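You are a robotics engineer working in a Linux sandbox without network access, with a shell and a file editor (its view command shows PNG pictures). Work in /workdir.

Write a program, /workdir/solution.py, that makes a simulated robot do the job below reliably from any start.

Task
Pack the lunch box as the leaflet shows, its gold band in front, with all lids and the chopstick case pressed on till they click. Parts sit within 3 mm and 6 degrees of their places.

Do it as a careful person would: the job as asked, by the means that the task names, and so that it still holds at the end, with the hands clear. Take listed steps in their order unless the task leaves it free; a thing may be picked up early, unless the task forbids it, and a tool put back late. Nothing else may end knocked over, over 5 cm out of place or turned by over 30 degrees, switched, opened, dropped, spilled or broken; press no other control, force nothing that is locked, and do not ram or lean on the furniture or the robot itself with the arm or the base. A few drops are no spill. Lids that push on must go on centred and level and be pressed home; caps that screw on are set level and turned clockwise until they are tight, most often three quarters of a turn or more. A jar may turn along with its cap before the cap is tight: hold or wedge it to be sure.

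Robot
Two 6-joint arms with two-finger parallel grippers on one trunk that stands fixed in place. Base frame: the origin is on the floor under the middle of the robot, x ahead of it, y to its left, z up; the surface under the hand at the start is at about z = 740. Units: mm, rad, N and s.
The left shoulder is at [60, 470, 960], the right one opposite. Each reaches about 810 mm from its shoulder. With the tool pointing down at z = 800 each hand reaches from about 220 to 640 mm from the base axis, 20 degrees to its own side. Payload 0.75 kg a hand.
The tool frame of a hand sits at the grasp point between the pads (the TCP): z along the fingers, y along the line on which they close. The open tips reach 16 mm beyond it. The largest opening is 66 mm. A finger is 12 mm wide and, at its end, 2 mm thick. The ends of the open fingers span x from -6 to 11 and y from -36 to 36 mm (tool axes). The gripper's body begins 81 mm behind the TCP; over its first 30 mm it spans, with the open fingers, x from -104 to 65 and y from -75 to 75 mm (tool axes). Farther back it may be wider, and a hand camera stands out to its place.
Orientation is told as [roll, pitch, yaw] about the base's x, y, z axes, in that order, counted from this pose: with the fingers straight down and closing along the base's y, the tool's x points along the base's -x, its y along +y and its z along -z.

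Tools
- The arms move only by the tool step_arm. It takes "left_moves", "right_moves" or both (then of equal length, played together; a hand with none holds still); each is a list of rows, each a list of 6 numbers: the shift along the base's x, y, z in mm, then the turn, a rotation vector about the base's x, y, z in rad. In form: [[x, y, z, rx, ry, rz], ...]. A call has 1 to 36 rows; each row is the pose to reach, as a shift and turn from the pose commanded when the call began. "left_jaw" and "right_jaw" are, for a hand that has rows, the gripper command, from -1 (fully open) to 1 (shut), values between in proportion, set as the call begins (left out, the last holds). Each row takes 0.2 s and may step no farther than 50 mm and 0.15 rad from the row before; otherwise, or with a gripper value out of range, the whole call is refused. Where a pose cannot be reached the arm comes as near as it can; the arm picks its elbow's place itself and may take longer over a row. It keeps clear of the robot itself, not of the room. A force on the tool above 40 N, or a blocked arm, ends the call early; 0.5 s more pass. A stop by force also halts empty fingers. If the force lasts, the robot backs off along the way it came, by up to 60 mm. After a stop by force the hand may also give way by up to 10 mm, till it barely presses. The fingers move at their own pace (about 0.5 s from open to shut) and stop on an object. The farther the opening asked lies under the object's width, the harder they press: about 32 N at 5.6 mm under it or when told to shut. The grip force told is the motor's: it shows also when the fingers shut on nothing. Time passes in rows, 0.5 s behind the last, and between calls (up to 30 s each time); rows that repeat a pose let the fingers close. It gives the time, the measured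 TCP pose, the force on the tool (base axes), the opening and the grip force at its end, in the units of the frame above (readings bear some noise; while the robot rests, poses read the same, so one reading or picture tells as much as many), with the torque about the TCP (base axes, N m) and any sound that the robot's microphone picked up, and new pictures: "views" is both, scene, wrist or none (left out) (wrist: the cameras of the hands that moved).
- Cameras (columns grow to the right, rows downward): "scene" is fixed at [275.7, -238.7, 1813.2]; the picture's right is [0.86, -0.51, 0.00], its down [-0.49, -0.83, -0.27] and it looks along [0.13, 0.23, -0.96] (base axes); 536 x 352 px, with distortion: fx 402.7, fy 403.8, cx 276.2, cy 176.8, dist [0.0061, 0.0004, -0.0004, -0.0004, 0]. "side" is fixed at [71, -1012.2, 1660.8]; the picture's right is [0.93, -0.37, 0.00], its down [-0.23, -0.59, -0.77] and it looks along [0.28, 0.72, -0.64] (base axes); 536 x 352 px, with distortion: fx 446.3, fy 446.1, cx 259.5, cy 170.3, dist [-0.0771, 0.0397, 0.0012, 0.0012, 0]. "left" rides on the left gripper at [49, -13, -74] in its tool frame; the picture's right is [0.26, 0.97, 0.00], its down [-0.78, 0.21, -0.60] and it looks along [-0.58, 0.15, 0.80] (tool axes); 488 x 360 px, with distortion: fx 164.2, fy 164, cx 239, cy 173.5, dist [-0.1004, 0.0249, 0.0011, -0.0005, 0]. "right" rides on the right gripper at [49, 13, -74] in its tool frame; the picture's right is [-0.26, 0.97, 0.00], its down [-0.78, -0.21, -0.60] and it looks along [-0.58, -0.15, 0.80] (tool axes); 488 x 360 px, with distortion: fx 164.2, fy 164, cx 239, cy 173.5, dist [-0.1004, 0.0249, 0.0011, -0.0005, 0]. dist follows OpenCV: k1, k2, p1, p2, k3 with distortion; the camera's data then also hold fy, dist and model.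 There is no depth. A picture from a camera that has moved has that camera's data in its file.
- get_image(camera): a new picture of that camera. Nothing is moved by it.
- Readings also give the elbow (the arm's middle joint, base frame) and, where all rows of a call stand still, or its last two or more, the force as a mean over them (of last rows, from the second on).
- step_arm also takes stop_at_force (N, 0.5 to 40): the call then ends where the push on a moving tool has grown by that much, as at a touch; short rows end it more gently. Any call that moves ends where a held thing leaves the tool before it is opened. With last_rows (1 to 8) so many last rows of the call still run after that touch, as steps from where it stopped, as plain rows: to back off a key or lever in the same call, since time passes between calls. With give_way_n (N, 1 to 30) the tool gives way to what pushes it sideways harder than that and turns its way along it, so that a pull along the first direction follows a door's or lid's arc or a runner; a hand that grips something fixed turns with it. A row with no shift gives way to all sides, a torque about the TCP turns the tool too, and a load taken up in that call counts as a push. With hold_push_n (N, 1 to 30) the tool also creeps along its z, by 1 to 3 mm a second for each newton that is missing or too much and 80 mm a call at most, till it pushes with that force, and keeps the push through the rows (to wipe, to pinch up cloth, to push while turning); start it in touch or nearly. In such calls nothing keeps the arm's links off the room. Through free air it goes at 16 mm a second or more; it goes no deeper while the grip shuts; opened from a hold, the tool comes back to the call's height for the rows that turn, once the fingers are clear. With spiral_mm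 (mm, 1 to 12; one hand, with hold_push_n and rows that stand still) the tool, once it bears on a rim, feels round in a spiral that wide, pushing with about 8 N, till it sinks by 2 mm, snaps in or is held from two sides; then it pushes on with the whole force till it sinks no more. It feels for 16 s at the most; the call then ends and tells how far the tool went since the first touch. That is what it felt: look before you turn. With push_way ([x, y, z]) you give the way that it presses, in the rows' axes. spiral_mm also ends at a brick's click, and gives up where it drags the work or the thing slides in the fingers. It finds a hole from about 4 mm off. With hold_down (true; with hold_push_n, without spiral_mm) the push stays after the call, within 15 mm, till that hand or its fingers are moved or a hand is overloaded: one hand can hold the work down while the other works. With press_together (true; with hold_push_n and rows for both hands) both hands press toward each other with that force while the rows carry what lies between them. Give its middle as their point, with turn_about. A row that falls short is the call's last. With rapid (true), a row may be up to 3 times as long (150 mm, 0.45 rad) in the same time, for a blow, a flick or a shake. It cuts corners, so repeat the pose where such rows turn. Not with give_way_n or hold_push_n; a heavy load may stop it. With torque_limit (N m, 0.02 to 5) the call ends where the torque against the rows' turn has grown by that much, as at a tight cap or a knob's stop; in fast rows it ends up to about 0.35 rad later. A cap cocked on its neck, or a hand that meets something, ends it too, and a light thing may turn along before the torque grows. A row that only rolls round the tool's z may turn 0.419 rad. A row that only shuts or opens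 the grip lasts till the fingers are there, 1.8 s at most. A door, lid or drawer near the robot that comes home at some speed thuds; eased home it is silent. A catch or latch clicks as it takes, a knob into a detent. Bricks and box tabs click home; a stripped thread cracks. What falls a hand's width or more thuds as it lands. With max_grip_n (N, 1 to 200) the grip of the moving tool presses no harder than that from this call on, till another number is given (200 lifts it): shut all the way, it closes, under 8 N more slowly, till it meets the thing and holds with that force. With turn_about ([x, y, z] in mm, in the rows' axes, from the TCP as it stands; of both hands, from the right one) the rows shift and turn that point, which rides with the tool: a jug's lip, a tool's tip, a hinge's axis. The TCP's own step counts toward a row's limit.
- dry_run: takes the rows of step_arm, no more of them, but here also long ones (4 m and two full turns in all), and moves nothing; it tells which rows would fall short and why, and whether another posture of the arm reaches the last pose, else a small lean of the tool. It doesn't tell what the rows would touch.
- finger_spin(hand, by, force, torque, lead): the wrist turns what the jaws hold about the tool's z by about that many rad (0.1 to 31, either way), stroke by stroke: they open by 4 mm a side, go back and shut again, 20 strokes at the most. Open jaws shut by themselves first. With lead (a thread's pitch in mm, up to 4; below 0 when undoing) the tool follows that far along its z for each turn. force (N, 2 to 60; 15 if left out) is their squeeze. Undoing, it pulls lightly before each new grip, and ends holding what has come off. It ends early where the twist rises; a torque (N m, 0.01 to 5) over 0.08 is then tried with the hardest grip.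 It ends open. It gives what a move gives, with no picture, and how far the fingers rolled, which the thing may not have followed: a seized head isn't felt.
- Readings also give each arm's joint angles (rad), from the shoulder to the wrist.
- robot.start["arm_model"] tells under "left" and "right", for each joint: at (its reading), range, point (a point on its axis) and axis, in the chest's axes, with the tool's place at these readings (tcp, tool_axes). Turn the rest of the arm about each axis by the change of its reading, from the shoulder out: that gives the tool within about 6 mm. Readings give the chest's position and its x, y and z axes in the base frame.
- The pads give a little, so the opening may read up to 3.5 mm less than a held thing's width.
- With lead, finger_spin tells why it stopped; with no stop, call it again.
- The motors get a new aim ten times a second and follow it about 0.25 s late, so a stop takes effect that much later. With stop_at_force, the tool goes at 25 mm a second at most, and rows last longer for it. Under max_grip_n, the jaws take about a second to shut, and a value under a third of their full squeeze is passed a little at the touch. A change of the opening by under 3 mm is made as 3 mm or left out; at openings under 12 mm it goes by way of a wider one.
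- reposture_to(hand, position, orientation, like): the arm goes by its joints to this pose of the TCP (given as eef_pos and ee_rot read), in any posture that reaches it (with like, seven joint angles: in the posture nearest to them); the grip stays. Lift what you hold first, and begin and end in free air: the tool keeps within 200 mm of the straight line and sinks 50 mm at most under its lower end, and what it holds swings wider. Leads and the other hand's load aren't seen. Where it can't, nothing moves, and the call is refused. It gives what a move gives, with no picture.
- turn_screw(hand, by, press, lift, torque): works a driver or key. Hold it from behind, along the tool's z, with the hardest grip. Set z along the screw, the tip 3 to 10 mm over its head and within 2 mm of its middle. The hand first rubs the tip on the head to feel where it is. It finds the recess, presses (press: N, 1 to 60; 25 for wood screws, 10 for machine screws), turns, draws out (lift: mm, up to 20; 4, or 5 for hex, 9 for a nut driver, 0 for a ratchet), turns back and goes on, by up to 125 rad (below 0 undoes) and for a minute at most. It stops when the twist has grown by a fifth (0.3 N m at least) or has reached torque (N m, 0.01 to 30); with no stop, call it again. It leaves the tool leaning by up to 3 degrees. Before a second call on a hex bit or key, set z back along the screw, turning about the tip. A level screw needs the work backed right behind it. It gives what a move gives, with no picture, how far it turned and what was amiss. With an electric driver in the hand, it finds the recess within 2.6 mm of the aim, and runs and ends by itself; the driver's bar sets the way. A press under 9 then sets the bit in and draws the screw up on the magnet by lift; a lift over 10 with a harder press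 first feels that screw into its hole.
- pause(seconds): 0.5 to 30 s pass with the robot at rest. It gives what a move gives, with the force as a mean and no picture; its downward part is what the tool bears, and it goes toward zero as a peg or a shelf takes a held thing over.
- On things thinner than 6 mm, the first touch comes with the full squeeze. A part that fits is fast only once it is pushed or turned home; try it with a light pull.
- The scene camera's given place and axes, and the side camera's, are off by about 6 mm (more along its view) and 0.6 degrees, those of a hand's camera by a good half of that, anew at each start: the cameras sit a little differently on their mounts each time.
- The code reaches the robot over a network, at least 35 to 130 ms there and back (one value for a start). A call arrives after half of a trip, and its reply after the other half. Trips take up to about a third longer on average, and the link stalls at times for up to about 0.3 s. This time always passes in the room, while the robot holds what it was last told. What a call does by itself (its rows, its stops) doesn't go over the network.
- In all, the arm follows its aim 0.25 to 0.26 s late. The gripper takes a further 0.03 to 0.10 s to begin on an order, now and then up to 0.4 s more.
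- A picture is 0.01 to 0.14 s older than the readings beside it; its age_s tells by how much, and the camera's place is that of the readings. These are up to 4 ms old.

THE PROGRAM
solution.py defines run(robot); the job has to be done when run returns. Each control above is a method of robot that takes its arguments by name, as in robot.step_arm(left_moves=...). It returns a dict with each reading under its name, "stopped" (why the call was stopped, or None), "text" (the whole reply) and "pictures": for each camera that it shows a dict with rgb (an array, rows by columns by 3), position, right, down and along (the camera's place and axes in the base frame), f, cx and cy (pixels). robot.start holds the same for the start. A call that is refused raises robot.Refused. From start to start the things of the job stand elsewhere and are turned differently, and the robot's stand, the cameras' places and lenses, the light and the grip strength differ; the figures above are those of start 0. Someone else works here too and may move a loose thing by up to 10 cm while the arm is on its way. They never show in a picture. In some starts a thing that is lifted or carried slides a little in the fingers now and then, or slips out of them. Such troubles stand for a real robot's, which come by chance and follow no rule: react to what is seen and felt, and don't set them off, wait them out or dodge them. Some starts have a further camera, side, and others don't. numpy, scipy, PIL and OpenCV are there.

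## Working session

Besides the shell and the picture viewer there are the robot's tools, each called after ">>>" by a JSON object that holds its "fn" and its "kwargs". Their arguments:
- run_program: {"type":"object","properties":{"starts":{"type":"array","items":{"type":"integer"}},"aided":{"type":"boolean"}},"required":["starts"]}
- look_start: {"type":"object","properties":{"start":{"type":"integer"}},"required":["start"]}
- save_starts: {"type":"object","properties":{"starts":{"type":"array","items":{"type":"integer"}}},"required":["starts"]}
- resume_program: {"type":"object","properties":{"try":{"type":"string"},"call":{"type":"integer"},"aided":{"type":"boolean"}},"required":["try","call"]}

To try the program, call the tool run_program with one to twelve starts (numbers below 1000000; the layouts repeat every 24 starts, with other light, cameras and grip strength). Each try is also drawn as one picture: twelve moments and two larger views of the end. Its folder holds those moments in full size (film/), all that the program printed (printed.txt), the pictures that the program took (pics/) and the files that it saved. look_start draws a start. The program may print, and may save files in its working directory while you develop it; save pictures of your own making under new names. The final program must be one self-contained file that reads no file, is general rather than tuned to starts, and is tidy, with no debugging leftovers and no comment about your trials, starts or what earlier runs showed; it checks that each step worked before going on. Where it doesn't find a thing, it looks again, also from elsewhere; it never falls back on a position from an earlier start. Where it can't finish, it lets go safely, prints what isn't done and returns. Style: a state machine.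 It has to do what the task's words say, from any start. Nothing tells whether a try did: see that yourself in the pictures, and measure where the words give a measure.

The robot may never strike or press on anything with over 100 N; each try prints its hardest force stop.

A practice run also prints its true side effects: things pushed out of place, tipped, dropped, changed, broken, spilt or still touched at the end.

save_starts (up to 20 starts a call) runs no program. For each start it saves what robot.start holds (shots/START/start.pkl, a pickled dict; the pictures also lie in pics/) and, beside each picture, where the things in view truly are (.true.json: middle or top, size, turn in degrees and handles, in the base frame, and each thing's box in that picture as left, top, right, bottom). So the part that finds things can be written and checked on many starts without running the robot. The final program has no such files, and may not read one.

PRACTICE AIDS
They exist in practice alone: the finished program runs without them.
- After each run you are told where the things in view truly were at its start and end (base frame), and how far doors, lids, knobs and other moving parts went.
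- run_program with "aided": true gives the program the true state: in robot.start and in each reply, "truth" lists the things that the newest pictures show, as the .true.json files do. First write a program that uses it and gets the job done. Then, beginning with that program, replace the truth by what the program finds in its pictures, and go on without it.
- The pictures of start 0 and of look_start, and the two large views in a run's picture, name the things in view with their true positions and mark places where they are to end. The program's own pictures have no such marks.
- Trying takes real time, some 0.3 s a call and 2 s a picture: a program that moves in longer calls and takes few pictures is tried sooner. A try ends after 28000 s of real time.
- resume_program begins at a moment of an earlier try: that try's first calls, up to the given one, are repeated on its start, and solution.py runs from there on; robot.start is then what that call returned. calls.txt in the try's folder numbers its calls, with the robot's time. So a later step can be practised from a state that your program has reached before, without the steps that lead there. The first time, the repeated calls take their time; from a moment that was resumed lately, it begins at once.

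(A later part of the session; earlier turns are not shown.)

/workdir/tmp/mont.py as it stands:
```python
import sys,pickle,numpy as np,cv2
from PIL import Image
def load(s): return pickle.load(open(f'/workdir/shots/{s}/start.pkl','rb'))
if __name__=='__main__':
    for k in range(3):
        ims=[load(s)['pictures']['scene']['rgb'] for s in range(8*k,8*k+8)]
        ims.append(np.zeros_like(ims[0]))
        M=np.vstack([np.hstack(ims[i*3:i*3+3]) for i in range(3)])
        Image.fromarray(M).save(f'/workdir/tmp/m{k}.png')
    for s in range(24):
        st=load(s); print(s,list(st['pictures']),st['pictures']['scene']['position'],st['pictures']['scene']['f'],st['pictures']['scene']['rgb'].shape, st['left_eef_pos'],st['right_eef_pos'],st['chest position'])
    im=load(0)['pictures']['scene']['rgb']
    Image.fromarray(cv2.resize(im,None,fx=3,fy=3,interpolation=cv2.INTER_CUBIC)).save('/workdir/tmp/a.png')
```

View /workdir/tmp/a.png

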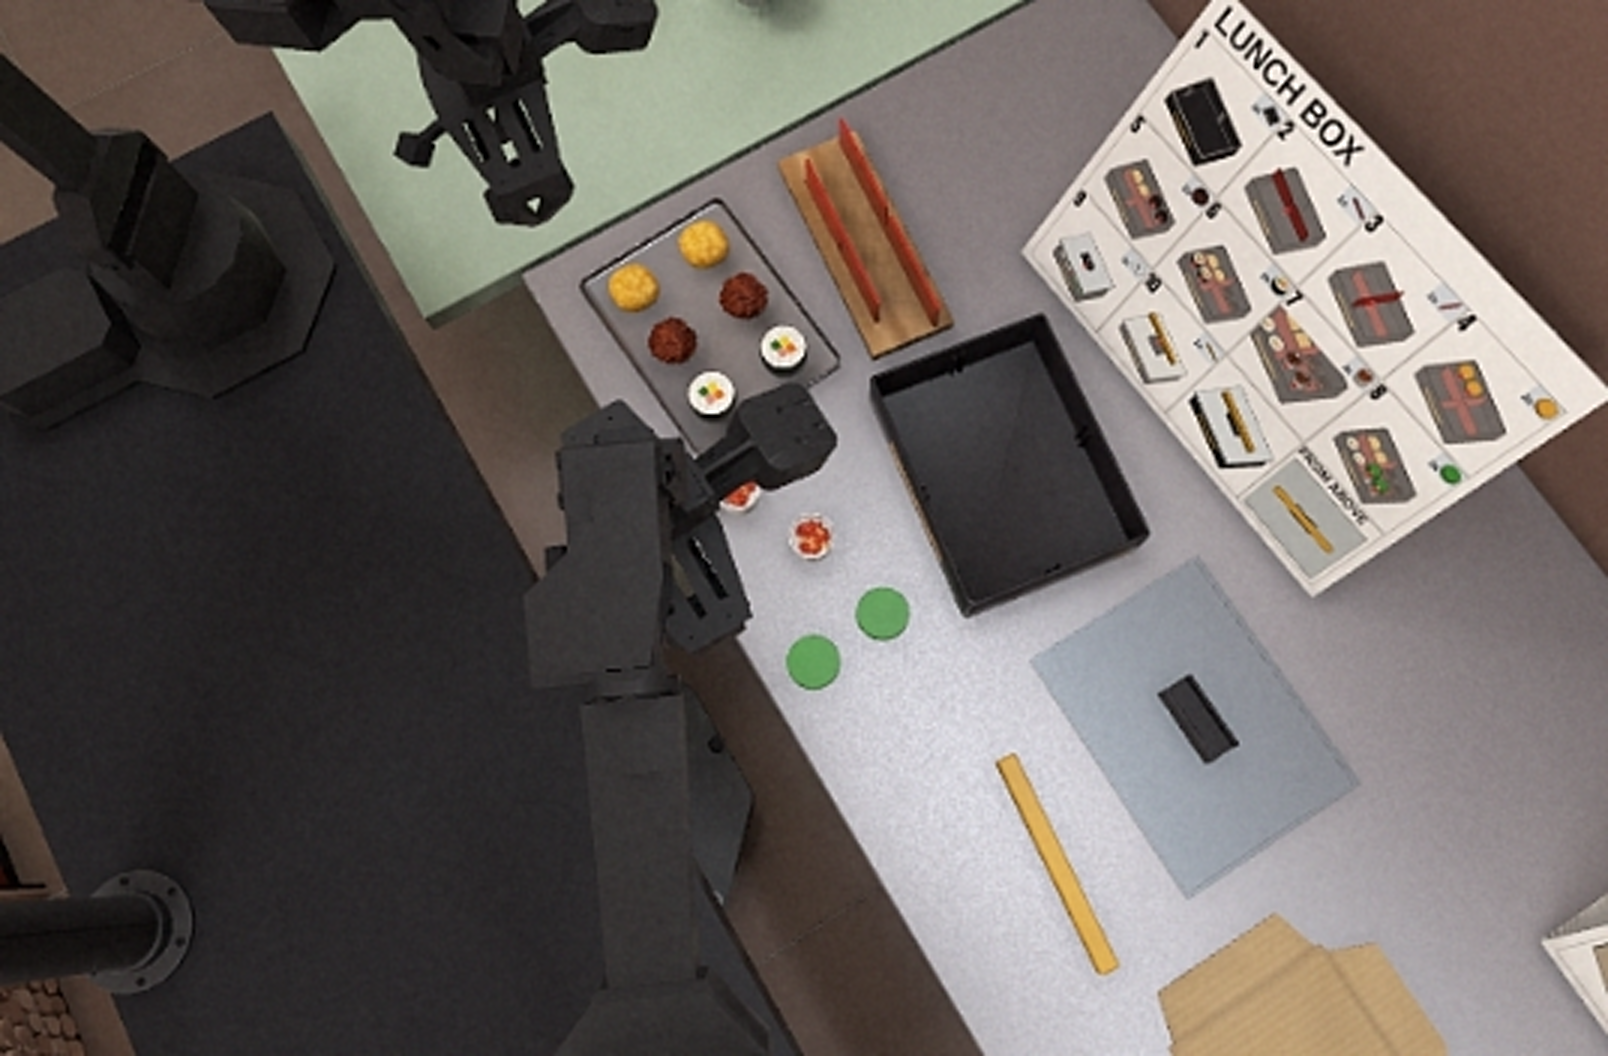

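View /workdir/tmp/m0.png

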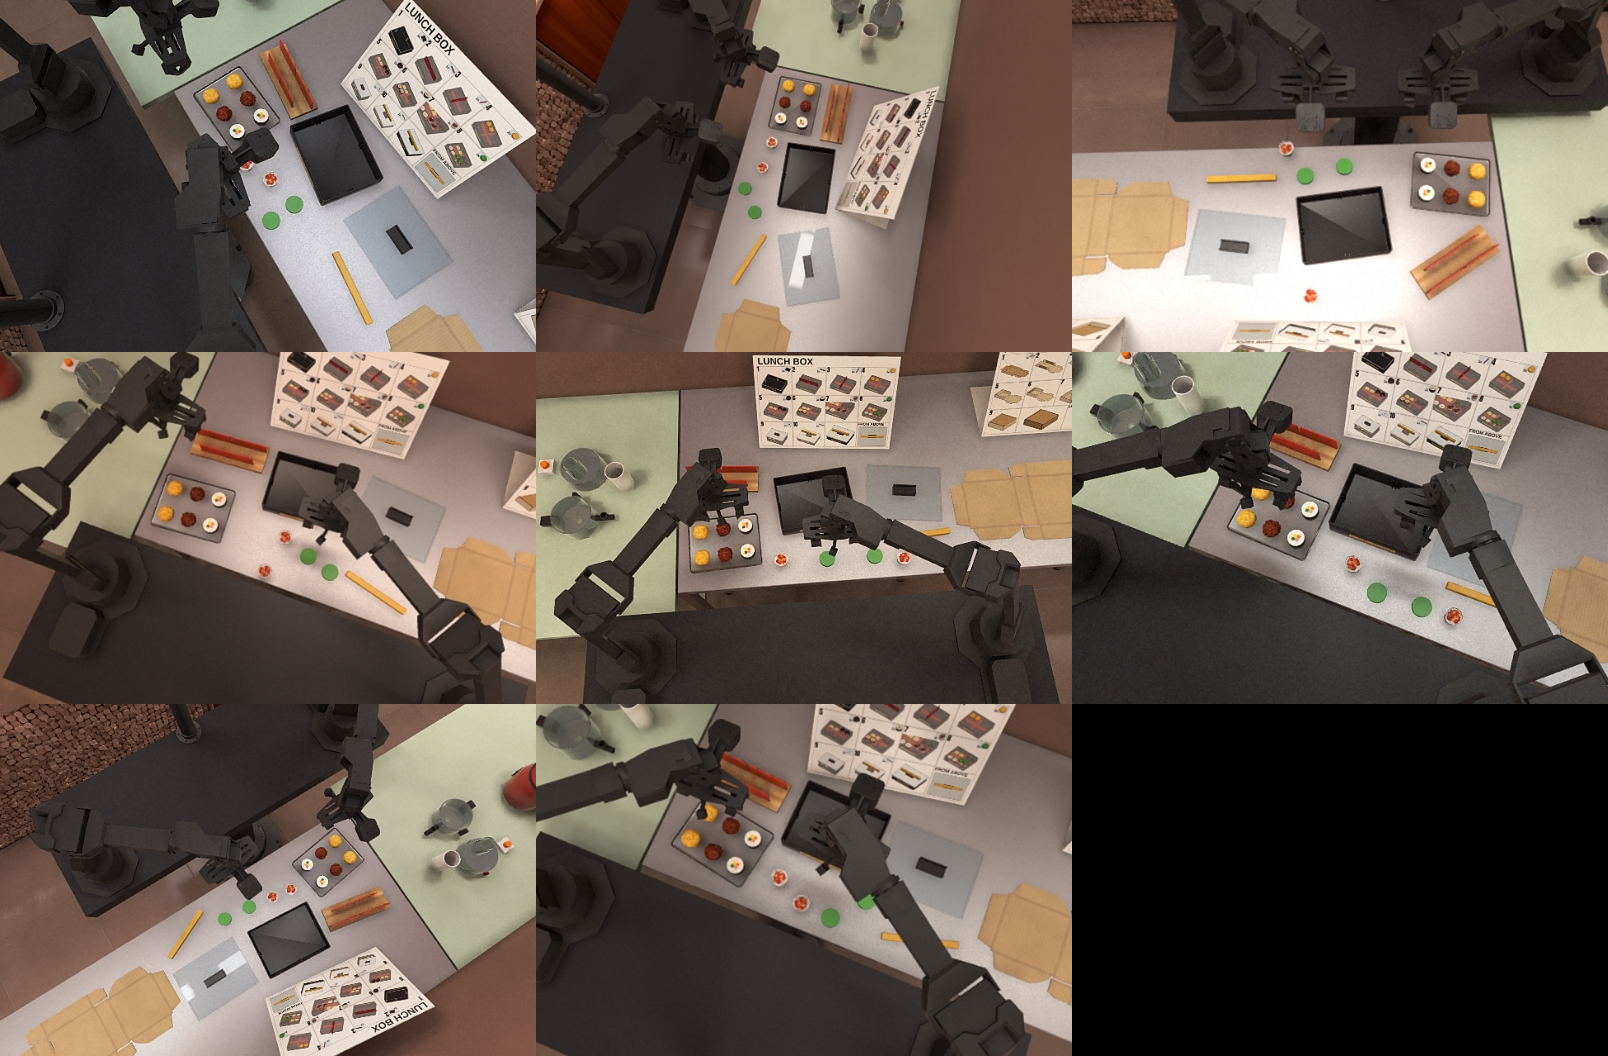

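```bash
cd /workdir; cat > tmp/tab.py <<'E'
import json,glob
def truth(s):
    out={}
    for f in glob.glob(f'/workdir/shots/{s}/pics/*.true.json'):
        for t in json.load(open(f))['things']:
            out[(t['name'],tuple(t['centre']))]=t
    return list(out.values())
if __name__=='__main__':
  names=sorted({t['name'] for s in range(24) for t in truth(s)})
  for n in names:
    print(n)
    for s in range(24):
        print('  ',s,[ (tuple(int(x) for x in t['centre']),t['yaw'],tuple(int(x) for x in t['size'])) for t in truth(s) if t['name']==n])
E
python3 tmp/tab.py
```

```text
chicken bite
   0 [((388, 247, 760), -86.0, (41, 41, 32)), ((468, 252, 760), -86.0, (41, 41, 32))]
   1 [((408, 198, 760), -88.0, (41, 41, 32)), ((488, 200, 760), -88.0, (41, 41, 32))]
   2 [((333, 163, 760), -98.0, (41, 41, 32)), ((412, 151, 760), -98.0, (41, 41, 32))]
   3 [((291, 357, 760), -86.0, (41, 41, 32)), ((371, 363, 760), -86.0, (41, 41, 32))]
   4 [((350, 250, 760), -87.0, (41, 41, 32)), ((430, 254, 760), -87.0, (41, 41, 32))]
   5 [((309, 113, 760), -92.0, (41, 41, 32)), ((389, 111, 760), -92.0, (41, 41, 32))]
   6 [((398, 172, 760), -82.0, (41, 41, 32)), ((477, 184, 760), -82.0, (41, 41, 32))]
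   7 [((295, 232, 760), -99.0, (41, 41, 32)), ((374, 219, 760), -99.0, (41, 41, 32))]
   8 [((309, 250, 760), -91.0, (41, 41, 32)), ((389, 249, 760), -91.0, (41, 41, 32))]
   9 [((279, 274, 760), -83.0, (41, 41, 32)), ((358, 284, 760), -83.0, (41, 41, 32))]
   10 [((315, 153, 760), -86.0, (41, 41, 32)), ((395, 159, 760), -86.0, (41, 41, 32))]
   11 [((392, 246, 760), -95.0, (41, 41, 32)), ((471, 238, 760), -95.0, (41, 41, 32))]
   12 [((388, 165, 760), -83.0, (41, 41, 32)), ((467, 175, 760), -83.0, (41, 41, 32))]
   13 [((295, 341, 760), -101.0, (41, 41, 32)), ((373, 325, 760), -101.0, (41, 41, 32))]
   14 [((307, 284, 760), -98.0, (41, 41, 32)), ((386, 272, 760), -98.0, (41, 41, 32))]
   15 [((303, 161, 760), -88.0, (41, 41, 32)), ((383, 164, 760), -88.0, (41, 41, 32))]
   16 [((272, 156, 760), -86.0, (41, 41, 32)), ((352, 161, 760), -86.0, (41, 41, 32))]
   17 [((347, 244, 760), -81.0, (41, 41, 32)), ((426, 256, 760), -81.0, (41, 41, 32))]
   18 [((416, 125, 760), -88.0, (41, 41, 32)), ((496, 127, 760), -88.0, (41, 41, 32))]
   19 [((413, 214, 760), -95.0, (41, 41, 32)), ((493, 206, 760), -95.0, (41, 41, 32))]
   20 [((297, 202, 760), -92.0, (41, 41, 32)), ((377, 199, 760), -92.0, (41, 41, 32))]
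   21 [((296, 149, 760), -97.0, (41, 41, 32)), ((375, 139, 760), -97.0, (41, 41, 32))]
   22 [((385, 153, 760), -83.0, (41, 41, 32)), ((465, 162, 760), -83.0, (41, 41, 32))]
   23 [((395, 226, 760), -96.0, (41, 41, 32)), ((474, 217, 760), -96.0, (41, 41, 32))]
chopstick case
   0 [((433, -329, 749), -97.0, (190, 18, 18))]
   1 [((430, -382, 749), 71.0, (190, 18, 18))]
   2 [((342, -417, 749), -90.0, (190, 18, 18))]
   3 [((278, -210, 749), -105.0, (190, 18, 18))]
   4 [((370, -336, 749), -86.0, (190, 18, 18))]
   5 [((333, -425, 749), -90.0, (190, 18, 18))]
   6 [((385, -382, 749), -65.0, (190, 18, 18))]
   7 [((286, -327, 749), -75.0, (190, 18, 18))]
   8 [((344, -352, 749), -115.0, (190, 18, 18))]
   9 [((317, -275, 749), -77.0, (190, 18, 18))]
   10 [((298, -422, 749), -58.0, (190, 18, 18))]
   11 [((391, -340, 749), -111.0, (190, 18, 18))]
   12 [((431, -370, 749), -93.0, (190, 18, 18))]
   13 [((283, -248, 749), -124.0, (190, 18, 18))]
   14 [((412, -278, 749), -94.0, (190, 18, 18))]
   15 [((337, -357, 749), -90.0, (190, 18, 18))]
   16 [((341, -423, 749), -88.0, (190, 18, 18))]
   17 [((380, -347, 749), -89.0, (190, 18, 18))]
   18 [((410, -411, 749), -95.0, (190, 18, 18))]
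   19 [((418, -373, 749), -101.0, (190, 18, 18))]
   20 [((298, -377, 749), -113.0, (190, 18, 18))]
   21 [((313, -413, 749), -104.0, (190, 18, 18))]
   22 [((379, -426, 749), -71.0, (190, 18, 18))]
   23 [((415, -363, 749), -89.0, (190, 18, 18))]
cup lid
   0 [((421, -73, 745), -17.0, (47, 47, 10)), ((346, -79, 745), -79.0, (47, 47, 10))]
   1 [((349, -150, 745), -177.0, (47, 47, 10)), ((405, -224, 745), -94.0, (47, 47, 10))]
   2 [((314, -133, 745), -92.0, (47, 47, 10)), ((338, -242, 745), -86.0, (47, 47, 10))]
   3 [((310, -2, 745), 139.0, (47, 47, 10)), ((288, -74, 745), -90.0, (47, 47, 10))]
   4 [((317, -51, 745), 74.0, (47, 47, 10)), ((315, -194, 745), -100.0, (47, 47, 10))]
   5 [((256, -182, 745), -78.0, (47, 47, 10)), ((263, -292, 745), -78.0, (47, 47, 10))]
   6 [((422, -147, 745), -91.0, (47, 47, 10)), ((412, -242, 745), -87.0, (47, 47, 10))]
   7 [((254, -103, 745), -56.0, (47, 47, 10)), ((330, -170, 745), -173.0, (47, 47, 10))]
   8 [((299, -92, 745), -75.0, (47, 47, 10)), ((374, -140, 745), -111.0, (47, 47, 10))]
   9 [((282, -30, 745), 63.0, (47, 47, 10)), ((298, -124, 745), 149.0, (47, 47, 10))]
   10 [((255, -197, 745), -112.0, (47, 47, 10)), ((279, -276, 745), -109.0, (47, 47, 10))]
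   11 [((343, -113, 745), -81.0, (47, 47, 10)), ((357, -189, 745), -69.0, (47, 47, 10))]
   12 [((373, -124, 745), -89.0, (47, 47, 10)), ((347, -215, 745), -73.0, (47, 47, 10))]
   13 [((315, 21, 745), -104.0, (47, 47, 10)), ((254, -90, 745), -86.0, (47, 47, 10))]
   14 [((274, 20, 745), -71.0, (47, 47, 10)), ((287, -108, 745), 94.0, (47, 47, 10))]
   15 [((251, -126, 745), -111.0, (47, 47, 10)), ((252, -227, 745), -58.0, (47, 47, 10))]
   16 [((272, -161, 745), -99.0, (47, 47, 10)), ((253, -266, 745), -109.0, (47, 47, 10))]
   17 [((333, -89, 745), -75.0, (47, 47, 10)), ((314, -212, 745), -57.0, (47, 47, 10))]
   18 [((382, -191, 745), 109.0, (47, 47, 10)), ((349, -292, 745), -91.0, (47, 47, 10))]
   19 [((371, -119, 745), -133.0, (47, 47, 10)), ((417, -226, 745), -96.0, (47, 47, 10))]
   20 [((285, -157, 745), -97.0, (47, 47, 10)), ((316, -226, 745), 4.0, (47, 47, 10))]
   21 [((306, -162, 745), -55.0, (47, 47, 10)), ((305, -273, 745), -173.0, (47, 47, 10))]
   22 [((423, -110, 745), -96.0, (47, 47, 10)), ((362, -231, 745), -100.0, (47, 47, 10))]
   23 [((400, -83, 745), -87.0, (47, 47, 10)), ((399, -163, 745), -109.0, (47, 47, 10))]
divider holder
   0 []
   1 []
   2 []
   3 []
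   4 []
   5 []
   6 []
   7 []
   8 []
   9 [((491, 279, 747), -82.0, (226, 85, 14))]
   10 []
   11 []
   12 []
   13 []
   14 [((514, 285, 747), -86.0, (226, 85, 14))]
   15 []
   16 []
   17 []
   18 []
   19 []
   20 []
   21 []
   22 []
   23 []
kimchi cup
   0 [((367, 88, 754), -178.0, (41, 41, 28)), ((402, 16, 754), 44.0, (41, 41, 28))]
   1 [((402, 34, 754), 53.0, (41, 41, 28)), ((392, -64, 754), 96.0, (41, 41, 28))]
   2 [((657, -228, 754), 131.0, (41, 41, 28)), ((262, -293, 754), 54.0, (41, 41, 28))]
   3 [((227, 99, 754), -82.0, (41, 41, 28)), ((337, 78, 754), -17.0, (41, 41, 28))]
   4 [((320, 85, 754), -47.0, (41, 41, 28)), ((299, -277, 754), 59.0, (41, 41, 28))]
   5 [((297, -106, 754), 132.0, (41, 41, 28)), ((265, -364, 754), 58.0, (41, 41, 28))]
   6 [((449, 9, 754), -152.0, (41, 41, 28)), ((437, -60, 754), 172.0, (41, 41, 28))]
   7 [((259, -22, 754), -60.0, (41, 41, 28)), ((297, 53, 754), 122.0, (41, 41, 28))]
   8 [((382, -11, 754), -131.0, (41, 41, 28)), ((382, 69, 754), 6.0, (41, 41, 28))]
   9 [((592, 98, 754), 165.0, (41, 41, 28)), ((233, -200, 754), 63.0, (41, 41, 28))]
   10 [((267, -6, 754), -3.0, (41, 41, 28)), ((249, -112, 754), -117.0, (41, 41, 28))]
   11 [((357, -24, 754), 68.0, (41, 41, 28)), ((362, 69, 754), 110.0, (41, 41, 28))]
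   12 [((375, -31, 754), 129.0, (41, 41, 28)), ((344, -315, 754), -126.0, (41, 41, 28))]
   13 [((313, 103, 754), 123.0, (41, 41, 28)), ((226, 52, 754), 98.0, (41, 41, 28))]
   14 [((288, 125, 754), 90.0, (41, 41, 28)), ((224, 97, 754), -167.0, (41, 41, 28))]
   15 [((247, -334, 754), 101.0, (41, 41, 28)), ((279, -19, 754), 65.0, (41, 41, 28))]
   16 [((595, -75, 754), 36.0, (41, 41, 28)), ((278, -391, 754), -142.0, (41, 41, 28))]
   17 [((342, -12, 754), -157.0, (41, 41, 28)), ((339, 65, 754), 178.0, (41, 41, 28))]
   18 [((358, -94, 754), 179.0, (41, 41, 28)), ((348, -404, 754), 154.0, (41, 41, 28))]
   19 [((399, -25, 754), 51.0, (41, 41, 28)), ((327, 19, 754), 75.0, (41, 41, 28))]
   20 [((280, 9, 754), 1.0, (41, 41, 28)), ((311, -68, 754), -64.0, (41, 41, 28))]
   21 [((303, -68, 754), -126.0, (41, 41, 28)), ((226, -110, 754), 29.0, (41, 41, 28))]
   22 [((352, -110, 754), 65.0, (41, 41, 28)), ((418, -31, 754), 118.0, (41, 41, 28))]
   23 [((410, 57, 754), 1.0, (41, 41, 28)), ((409, -15, 754), -69.0, (41, 41, 28))]
long divider
   0 [((622, 242, 767), -97.0, (218, 4, 46))]
   1 [((630, 204, 767), -88.0, (218, 4, 46))]
   2 [((604, 158, 767), -59.0, (218, 4, 46))]
   3 [((559, 327, 767), -87.0, (218, 4, 46))]
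   4 [((623, 255, 767), -94.0, (218, 4, 46))]
   5 [((580, 155, 767), -92.0, (218, 4, 46))]
   6 [((653, 161, 767), -101.0, (218, 4, 46))]
   7 [((529, 234, 767), -95.0, (218, 4, 46))]
   8 [((611, 241, 767), -100.0, (218, 4, 46))]
   9 [((515, 282, 767), -82.0, (218, 4, 46))]
   10 [((552, 129, 767), -102.0, (218, 4, 46))]
   11 [((636, 250, 767), -83.0, (218, 4, 46))]
   12 [((669, 179, 767), -90.0, (218, 4, 46))]
   13 [((564, 338, 767), -87.0, (218, 4, 46))]
   14 [((538, 286, 767), -86.0, (218, 4, 46))]
   15 [((535, 184, 767), -87.0, (218, 4, 46))]
   16 [((530, 159, 767), -81.0, (218, 4, 46))]
   17 [((642, 242, 767), -104.0, (218, 4, 46))]
   18 [((667, 128, 767), -89.0, (218, 4, 46))]
   19 [((650, 206, 767), -91.0, (218, 4, 46))]
   20 [((523, 199, 767), -88.0, (218, 4, 46))]
   21 [((516, 163, 767), -89.0, (218, 4, 46))]
   22 [((631, 140, 767), -80.0, (218, 4, 46))]
   23 [((642, 230, 767), -76.0, (218, 4, 46))]
lunch box
   0 [((584, -17, 767), -100.0, (228, 173, 54))]
   1 [((557, -67, 767), -85.0, (228, 173, 54))]
   2 [((484, -141, 767), -84.0, (228, 173, 54))]
   3 [((487, 63, 767), -86.0, (228, 173, 54))]
   4 [((497, -26, 767), -84.0, (228, 173, 54))]
   5 [((448, -130, 767), -90.0, (228, 173, 54))]
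   6 [((590, -92, 767), -95.0, (228, 173, 54))]
   7 [((462, -33, 767), -92.0, (228, 173, 54))]
   8 [((548, -34, 767), -91.0, (228, 173, 54))]
   9 [((448, 20, 767), -90.0, (228, 173, 54))]
   10 [((423, -122, 767), -90.0, (228, 173, 54))]
   11 [((548, -22, 767), -79.0, (228, 173, 54))]
   12 [((514, -86, 767), -90.0, (228, 173, 54))]
   13 [((470, 73, 767), -83.0, (228, 173, 54))]
   14 [((436, 22, 767), -86.0, (228, 173, 54))]
   15 [((448, -80, 767), -90.0, (228, 173, 54))]
   16 [((430, -135, 767), -93.0, (228, 173, 54))]
   17 [((524, -34, 767), -25.0, (228, 173, 54))]
   18 [((531, -136, 767), -93.0, (228, 173, 54))]
   19 [((561, -90, 767), -97.0, (228, 173, 54))]
   20 [((453, -66, 767), -92.0, (228, 173, 54))]
   21 [((449, -144, 767), -89.0, (228, 173, 54))]
   22 [((562, -126, 767), -94.0, (228, 173, 54))]
   23 [((595, -36, 767), -5.0, (228, 173, 54))]
lunch box lid
   0 [((601, -294, 757), -90.0, (236, 181, 35))]
   1 [((631, -357, 757), -68.0, (236, 181, 35))]
   2 [((529, -424, 757), -98.0, (236, 181, 35))]
   3 [((505, -210, 757), -96.0, (236, 181, 35))]
   4 [((514, -308, 757), -97.0, (236, 181, 35))]
   5 [((479, -360, 757), 1.0, (236, 181, 35))]
   6 [((566, -370, 757), -90.0, (236, 181, 35))]
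   7 [((465, -289, 757), -90.0, (236, 181, 35))]
   8 [((538, -304, 757), -82.0, (236, 181, 35))]
   9 [((487, -251, 757), -88.0, (236, 181, 35))]
   10 [((481, -387, 757), -97.0, (236, 181, 35))]
   11 [((581, -300, 757), -102.0, (236, 181, 35))]
   12 [((564, -347, 757), -94.0, (236, 181, 35))]
   13 [((485, -224, 757), 83.0, (236, 181, 35))]
   14 [((545, -258, 757), -94.0, (236, 181, 35))]
   15 [((475, -363, 757), -88.0, (236, 181, 35))]
   16 [((487, -415, 757), -100.0, (236, 181, 35))]
   17 [((541, -333, 757), -104.0, (236, 181, 35))]
   18 [((572, -400, 757), -82.0, (236, 181, 35))]
   19 [((556, -368, 757), -89.0, (236, 181, 35))]
   20 [((478, -358, 757), -79.0, (236, 181, 35))]
   21 [((473, -398, 757), -90.0, (236, 181, 35))]
   22 [((571, -396, 757), -82.0, (236, 181, 35))]
   23 [((597, -309, 757), 180.0, (236, 181, 35))]
rice roll slice
   0 [((393, 180, 755), -86.0, (44, 44, 23)), ((472, 185, 755), -86.0, (44, 44, 23))]
   1 [((410, 131, 755), -88.0, (44, 44, 23)), ((490, 133, 755), -88.0, (44, 44, 23))]
   2 [((323, 97, 755), -98.0, (44, 44, 23)), ((402, 85, 755), -98.0, (44, 44, 23))]
   3 [((296, 290, 755), -86.0, (44, 44, 23)), ((376, 296, 755), -86.0, (44, 44, 23))]
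   4 [((354, 183, 755), -87.0, (44, 44, 23)), ((434, 187, 755), -87.0, (44, 44, 23))]
   5 [((307, 46, 755), -92.0, (44, 44, 23)), ((387, 44, 755), -92.0, (44, 44, 23))]
   6 [((407, 106, 755), -82.0, (44, 44, 23)), ((487, 117, 755), -82.0, (44, 44, 23))]
   7 [((284, 166, 755), -99.0, (44, 44, 23)), ((363, 153, 755), -99.0, (44, 44, 23))]
   8 [((308, 183, 755), -91.0, (44, 44, 23)), ((388, 182, 755), -91.0, (44, 44, 23))]
   9 [((287, 207, 755), -83.0, (44, 44, 23)), ((367, 217, 755), -83.0, (44, 44, 23))]
   10 [((320, 86, 755), -86.0, (44, 44, 23)), ((400, 92, 755), -86.0, (44, 44, 23))]
   11 [((385, 179, 755), -95.0, (44, 44, 23)), ((465, 171, 755), -95.0, (44, 44, 23))]
   12 [((396, 99, 755), -83.0, (44, 44, 23)), ((476, 108, 755), -83.0, (44, 44, 23))]
   13 [((282, 275, 755), -101.0, (44, 44, 23)), ((360, 260, 755), -101.0, (44, 44, 23))]
   14 [((297, 218, 755), -98.0, (44, 44, 23)), ((376, 206, 755), -98.0, (44, 44, 23))]
   15 [((306, 94, 755), -88.0, (44, 44, 23)), ((386, 97, 755), -88.0, (44, 44, 23))]
   16 [((277, 89, 755), -86.0, (44, 44, 23)), ((357, 94, 755), -86.0, (44, 44, 23))]
   17 [((357, 178, 755), -81.0, (44, 44, 23)), ((436, 190, 755), -81.0, (44, 44, 23))]
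   18 [((417, 58, 755), -88.0, (44, 44, 23)), ((497, 60, 755), -88.0, (44, 44, 23))]
   19 [((407, 147, 755), -95.0, (44, 44, 23)), ((487, 140, 755), -95.0, (44, 44, 23))]
   20 [((295, 135, 755), -92.0, (44, 44, 23)), ((375, 132, 755), -92.0, (44, 44, 23))]
   21 [((288, 82, 755), -97.0, (44, 44, 23)), ((367, 72, 755), -97.0, (44, 44, 23))]
   22 [((393, 86, 755), -83.0, (44, 44, 23)), ((473, 96, 755), -83.0, (44, 44, 23))]
   23 [((387, 159, 755), -96.0, (44, 44, 23)), ((466, 150, 755), -96.0, (44, 44, 23))]
short divider
   0 [((575, 248, 767), -97.0, (163, 4, 46))]
   1 [((582, 202, 767), -88.0, (163, 4, 46))]
   2 [((563, 133, 767), -59.0, (163, 4, 46))]
   3 [((511, 324, 767), -87.0, (163, 4, 46))]
   4 [((575, 258, 767), -94.0, (163, 4, 46))]
   5 [((532, 157, 767), -92.0, (163, 4, 46))]
   6 [((606, 170, 767), -101.0, (163, 4, 46))]
   7 [((481, 238, 767), -95.0, (163, 4, 46))]
   8 [((563, 249, 767), -100.0, (163, 4, 46))]
   9 [((468, 276, 767), -82.0, (163, 4, 46))]
   10 [((505, 139, 767), -102.0, (163, 4, 46))]
   11 [((589, 243, 767), -83.0, (163, 4, 46))]
   12 [((621, 180, 767), -90.0, (163, 4, 46))]
   13 [((516, 336, 767), -87.0, (163, 4, 46))]
   14 [((490, 283, 767), -86.0, (163, 4, 46))]
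   15 [((487, 182, 767), -87.0, (163, 4, 46))]
   16 [((482, 151, 767), -81.0, (163, 4, 46))]
   17 [((595, 253, 767), -104.0, (163, 4, 46))]
   18 [((619, 127, 767), -89.0, (163, 4, 46))]
   19 [((602, 207, 767), -91.0, (163, 4, 46))]
   20 [((476, 197, 767), -88.0, (163, 4, 46))]
   21 [((468, 162, 767), -89.0, (163, 4, 46))]
   22 [((583, 131, 767), -80.0, (163, 4, 46))]
   23 [((596, 219, 767), -76.0, (163, 4, 46))]
small croquette
   0 [((383, 315, 757), -86.0, (45, 43, 26)), ((463, 321, 757), -86.0, (45, 43, 26))]
   1 [((405, 267, 757), -88.0, (45, 43, 26)), ((485, 269, 757), -88.0, (45, 43, 26))]
   2 [((343, 231, 757), -98.0, (45, 43, 26)), ((422, 220, 757), -98.0, (45, 43, 26))]
   3 [((285, 426, 757), -86.0, (45, 43, 26)), ((365, 432, 757), -86.0, (45, 43, 26))]
   4 [((346, 319, 757), -87.0, (45, 43, 26)), ((426, 323, 757), -87.0, (45, 43, 26))]
   5 [((310, 182, 757), -92.0, (45, 43, 26)), ((390, 180, 757), -92.0, (45, 43, 26))]
   6 [((388, 241, 757), -82.0, (45, 43, 26)), ((467, 252, 757), -82.0, (45, 43, 26))]
   7 [((306, 300, 757), -99.0, (45, 43, 26)), ((385, 287, 757), -99.0, (45, 43, 26))]
   8 [((309, 320, 757), -91.0, (45, 43, 26)), ((389, 318, 757), -91.0, (45, 43, 26))]
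   9 [((269, 342, 757), -83.0, (45, 43, 26)), ((349, 352, 757), -83.0, (45, 43, 26))]
   10 [((309, 222, 757), -86.0, (45, 43, 26)), ((389, 228, 757), -86.0, (45, 43, 26))]
   11 [((397, 314, 757), -95.0, (45, 43, 26)), ((477, 307, 757), -95.0, (45, 43, 26))]
   12 [((379, 234, 757), -83.0, (45, 43, 26)), ((458, 243, 757), -83.0, (45, 43, 26))]
   13 [((308, 409, 757), -101.0, (45, 43, 26)), ((387, 393, 757), -101.0, (45, 43, 26))]
   14 [((316, 353, 757), -98.0, (45, 43, 26)), ((395, 341, 757), -98.0, (45, 43, 26))]
   15 [((300, 230, 757), -88.0, (45, 43, 26)), ((380, 233, 757), -88.0, (45, 43, 26))]
   16 [((267, 224, 757), -86.0, (45, 43, 26)), ((347, 230, 757), -86.0, (45, 43, 26))]
   17 [((336, 312, 757), -81.0, (45, 43, 26)), ((415, 324, 757), -81.0, (45, 43, 26))]
   18 [((413, 194, 757), -88.0, (45, 43, 26)), ((493, 196, 757), -88.0, (45, 43, 26))]
   19 [((419, 282, 757), -95.0, (45, 43, 26)), ((498, 275, 757), -95.0, (45, 43, 26))]
   20 [((299, 271, 757), -92.0, (45, 43, 26)), ((379, 268, 757), -92.0, (45, 43, 26))]
   21 [((304, 217, 757), -97.0, (45, 43, 26)), ((383, 208, 757), -97.0, (45, 43, 26))]
   22 [((377, 221, 757), -83.0, (45, 43, 26)), ((456, 231, 757), -83.0, (45, 43, 26))]
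   23 [((402, 294, 757), -96.0, (45, 43, 26)), ((481, 286, 757), -96.0, (45, 43, 26))]
steel food tray
   0 [((428, 250, 745), -86.0, (215, 165, 11))]
   1 [((448, 200, 745), -88.0, (215, 165, 11))]
   2 [((373, 158, 745), -98.0, (215, 165, 11))]
   3 [((331, 361, 745), -86.0, (215, 165, 11))]
   4 [((390, 253, 745), -87.0, (215, 165, 11))]
   5 [((349, 113, 745), -92.0, (215, 165, 11))]
   6 [((437, 179, 745), -82.0, (215, 165, 11))]
   7 [((335, 226, 745), -99.0, (215, 165, 11))]
   8 [((349, 251, 745), -91.0, (215, 165, 11))]
   9 []
   10 [((355, 157, 745), -86.0, (215, 165, 11))]
   11 [((431, 243, 745), -95.0, (215, 165, 11))]
   12 [((428, 171, 745), -83.0, (215, 165, 11))]
   13 [((334, 334, 745), -101.0, (215, 165, 11))]
   14 []
   15 [((343, 163, 745), -88.0, (215, 165, 11))]
   16 [((312, 159, 745), -86.0, (215, 165, 11))]
   17 [((386, 251, 745), -81.0, (215, 165, 11))]
   18 [((455, 127, 745), -88.0, (215, 165, 11))]
   19 [((453, 211, 745), -95.0, (215, 165, 11))]
   20 [((337, 202, 745), -92.0, (215, 165, 11))]
   21 [((336, 145, 745), -97.0, (215, 165, 11))]
   22 [((425, 159, 745), -83.0, (215, 165, 11))]
   23 [((434, 222, 745), -96.0, (215, 165, 11))]
```

View /workdir/tmp/m1.png

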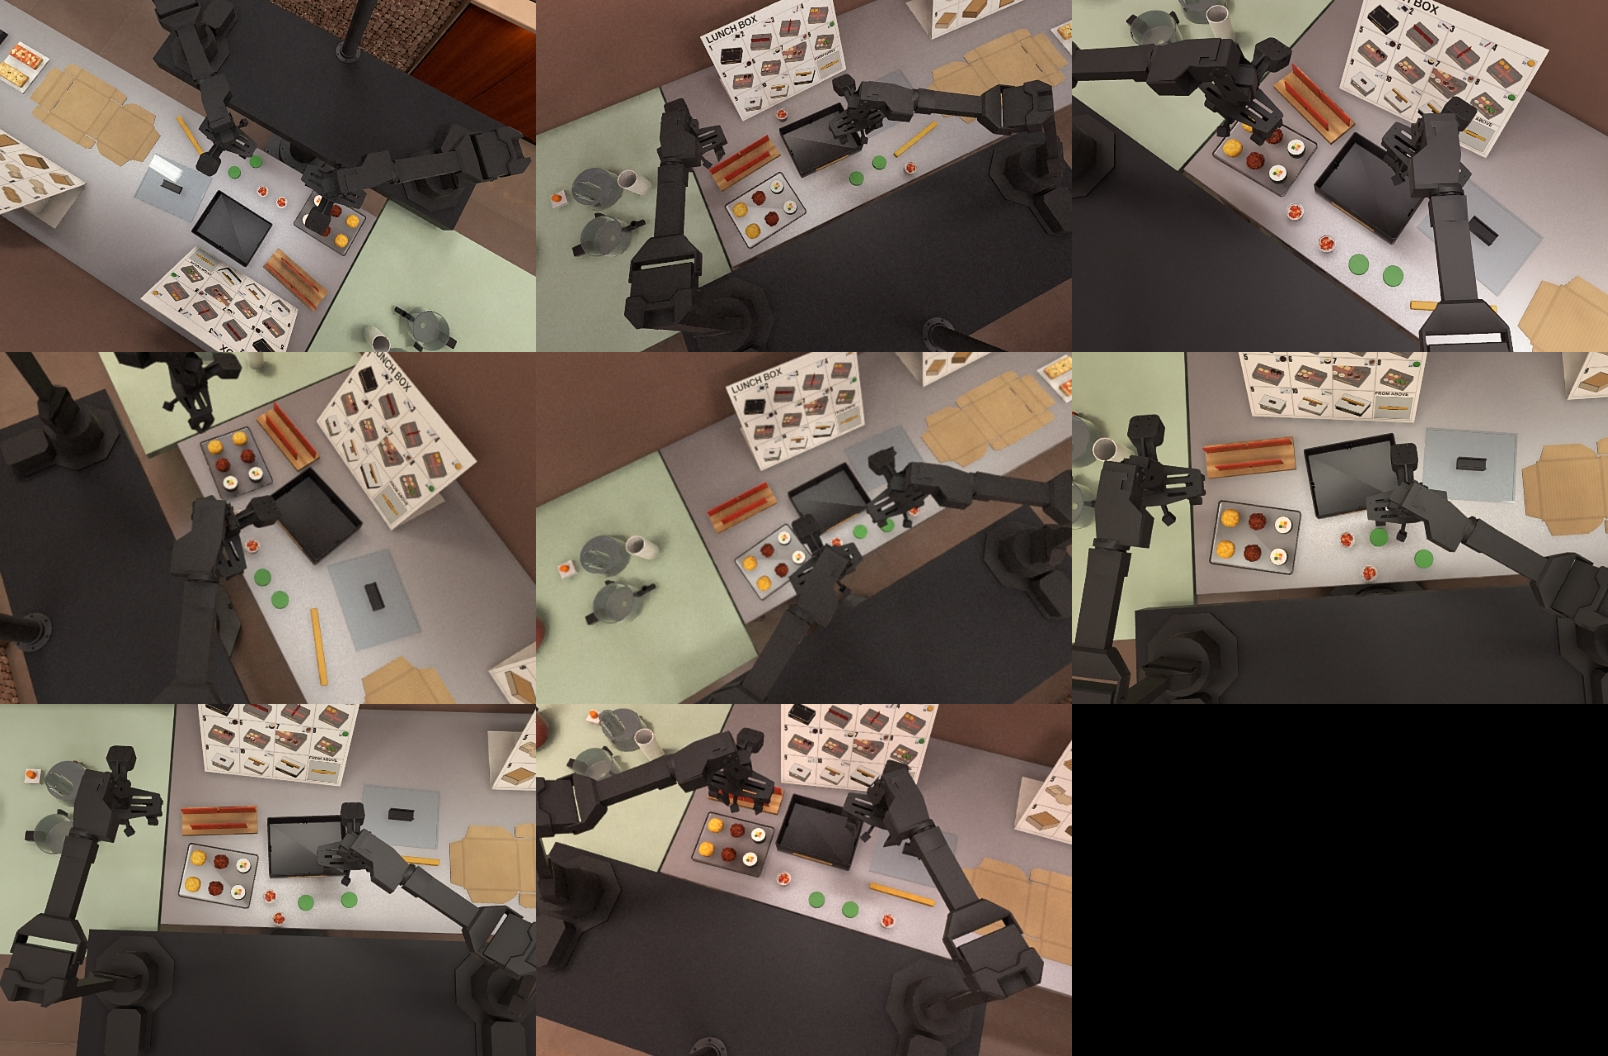

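View /workdir/tmp/m2.png

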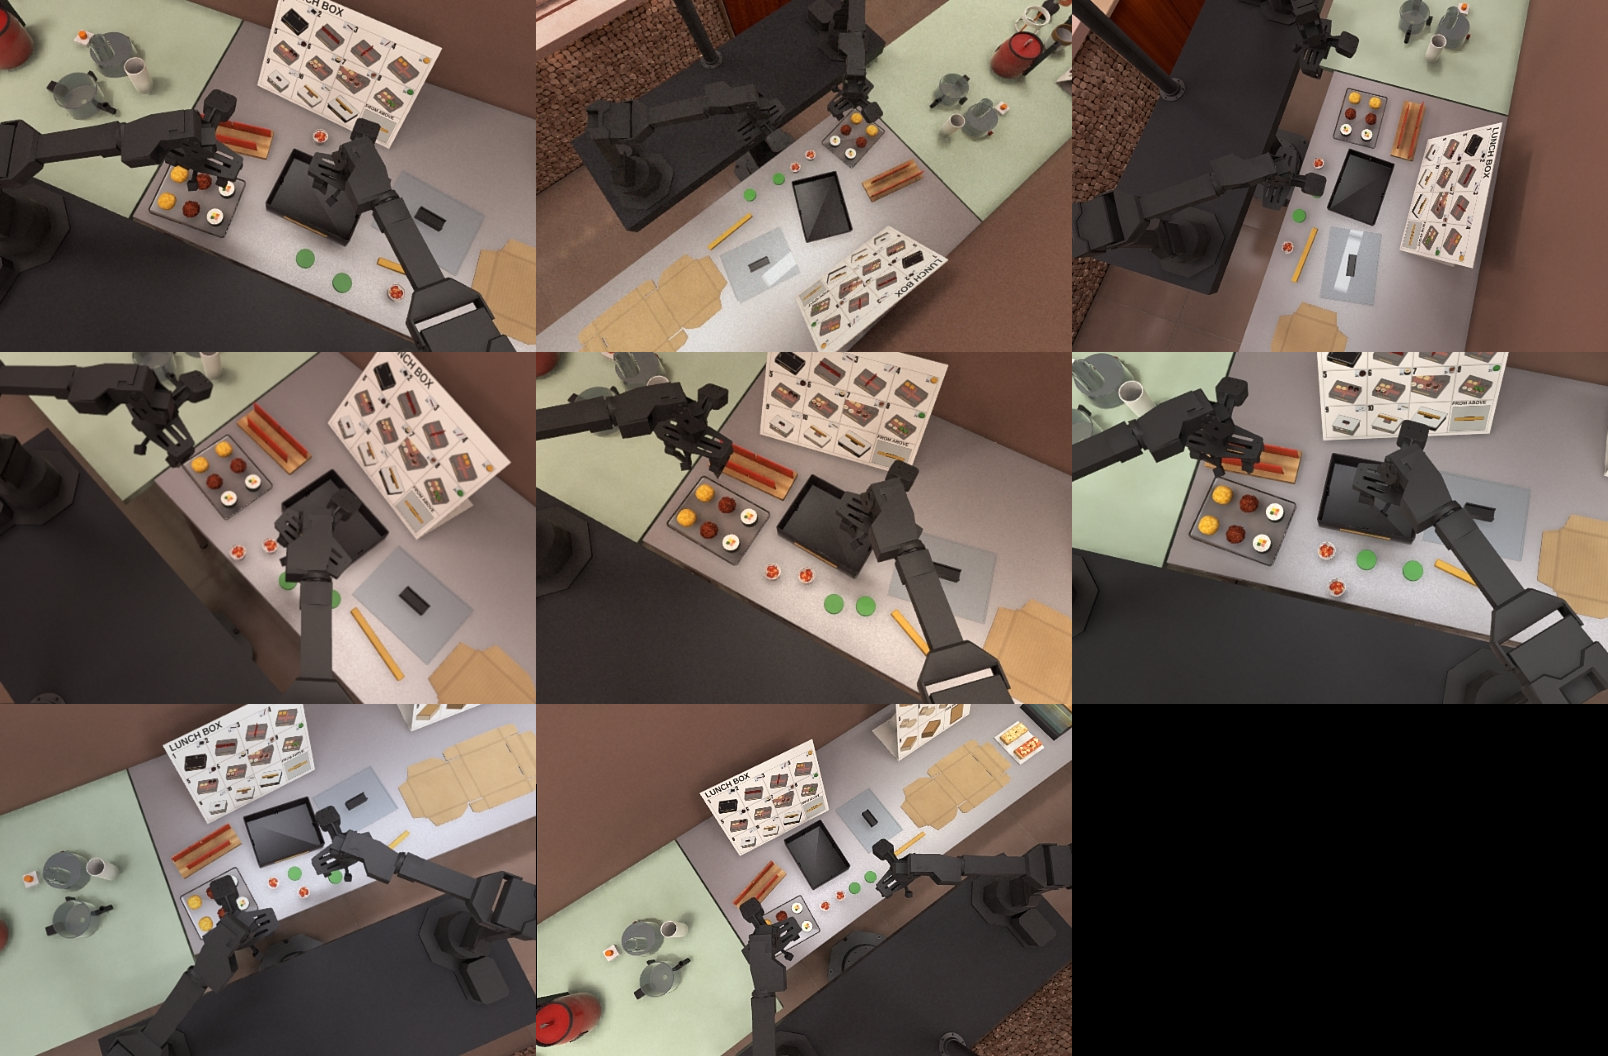

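>>> {"fn": "look_start", "kwargs": {"start": 23}}

```text
time_s: 0.0
left_eef_pos: [387.6, 253.1, 1044.9]
left_ee_rot: [0.007, 0.014, -0.002]
left_force: [0.0, -0.4, 0.5]
left_wrist_torque: [0.0, -0.03, 0.02]
left_gripper_width: 66.0
left_grip_force: 0.0
left_joint angles: [0.583, 0.124, 0.0, 1.466, 0.002, 1.567, 0.581]
left_elbow: [140.0, 417.1, 1250.0]
right_eef_pos: [328.7, -127.5, 984.6]
right_ee_rot: [-0.012, 0.007, 0.003]
right_force: [0.6, -0.9, -0.4]
right_wrist_torque: [-0.03, 0.01, 0.02]
right_gripper_width: 66.0
right_grip_force: 0.1
right_joint angles: [0.906, 0.286, 0.0, 1.442, 0.0, 1.428, 0.902]
right_elbow: [147.0, -357.9, 1231.2]
chest position: [0.1, -0.1, 960.0]
chest axes: [[1.0, 0.0, 0.0], [0.0, 1.0, 0.0], [0.0, 0.0, 1.0]]
pictures: runs/003_start23/pics/000_scene.png, runs/003_start23/pics/000_right.png, runs/003_start23/pics/000_left.png, runs/003_start23/pics/000_side.png
```

```bash
cd /workdir; cat > tmp/leaf.py <<'E'
import sys,pickle,numpy as np,cv2
from PIL import Image
from mont import load
im=load(10)['pictures']['scene']['rgb'][0:170,260:490]
a=cv2.resize(im,None,fx=6,fy=6,interpolation=cv2.INTER_CUBIC)
Image.fromarray(a).save('/workdir/tmp/a.png')
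st=load(0)
ims=[cv2.resize(st['pictures'][c]['rgb'],None,fx=1.7,fy=1.7,interpolation=cv2.INTER_CUBIC) for c in ('left','right')]
Image.fromarray(np.hstack(ims)).save('/workdir/tmp/b.png')
E
cd tmp; python3 leaf.py
```

```text
(no output)
```

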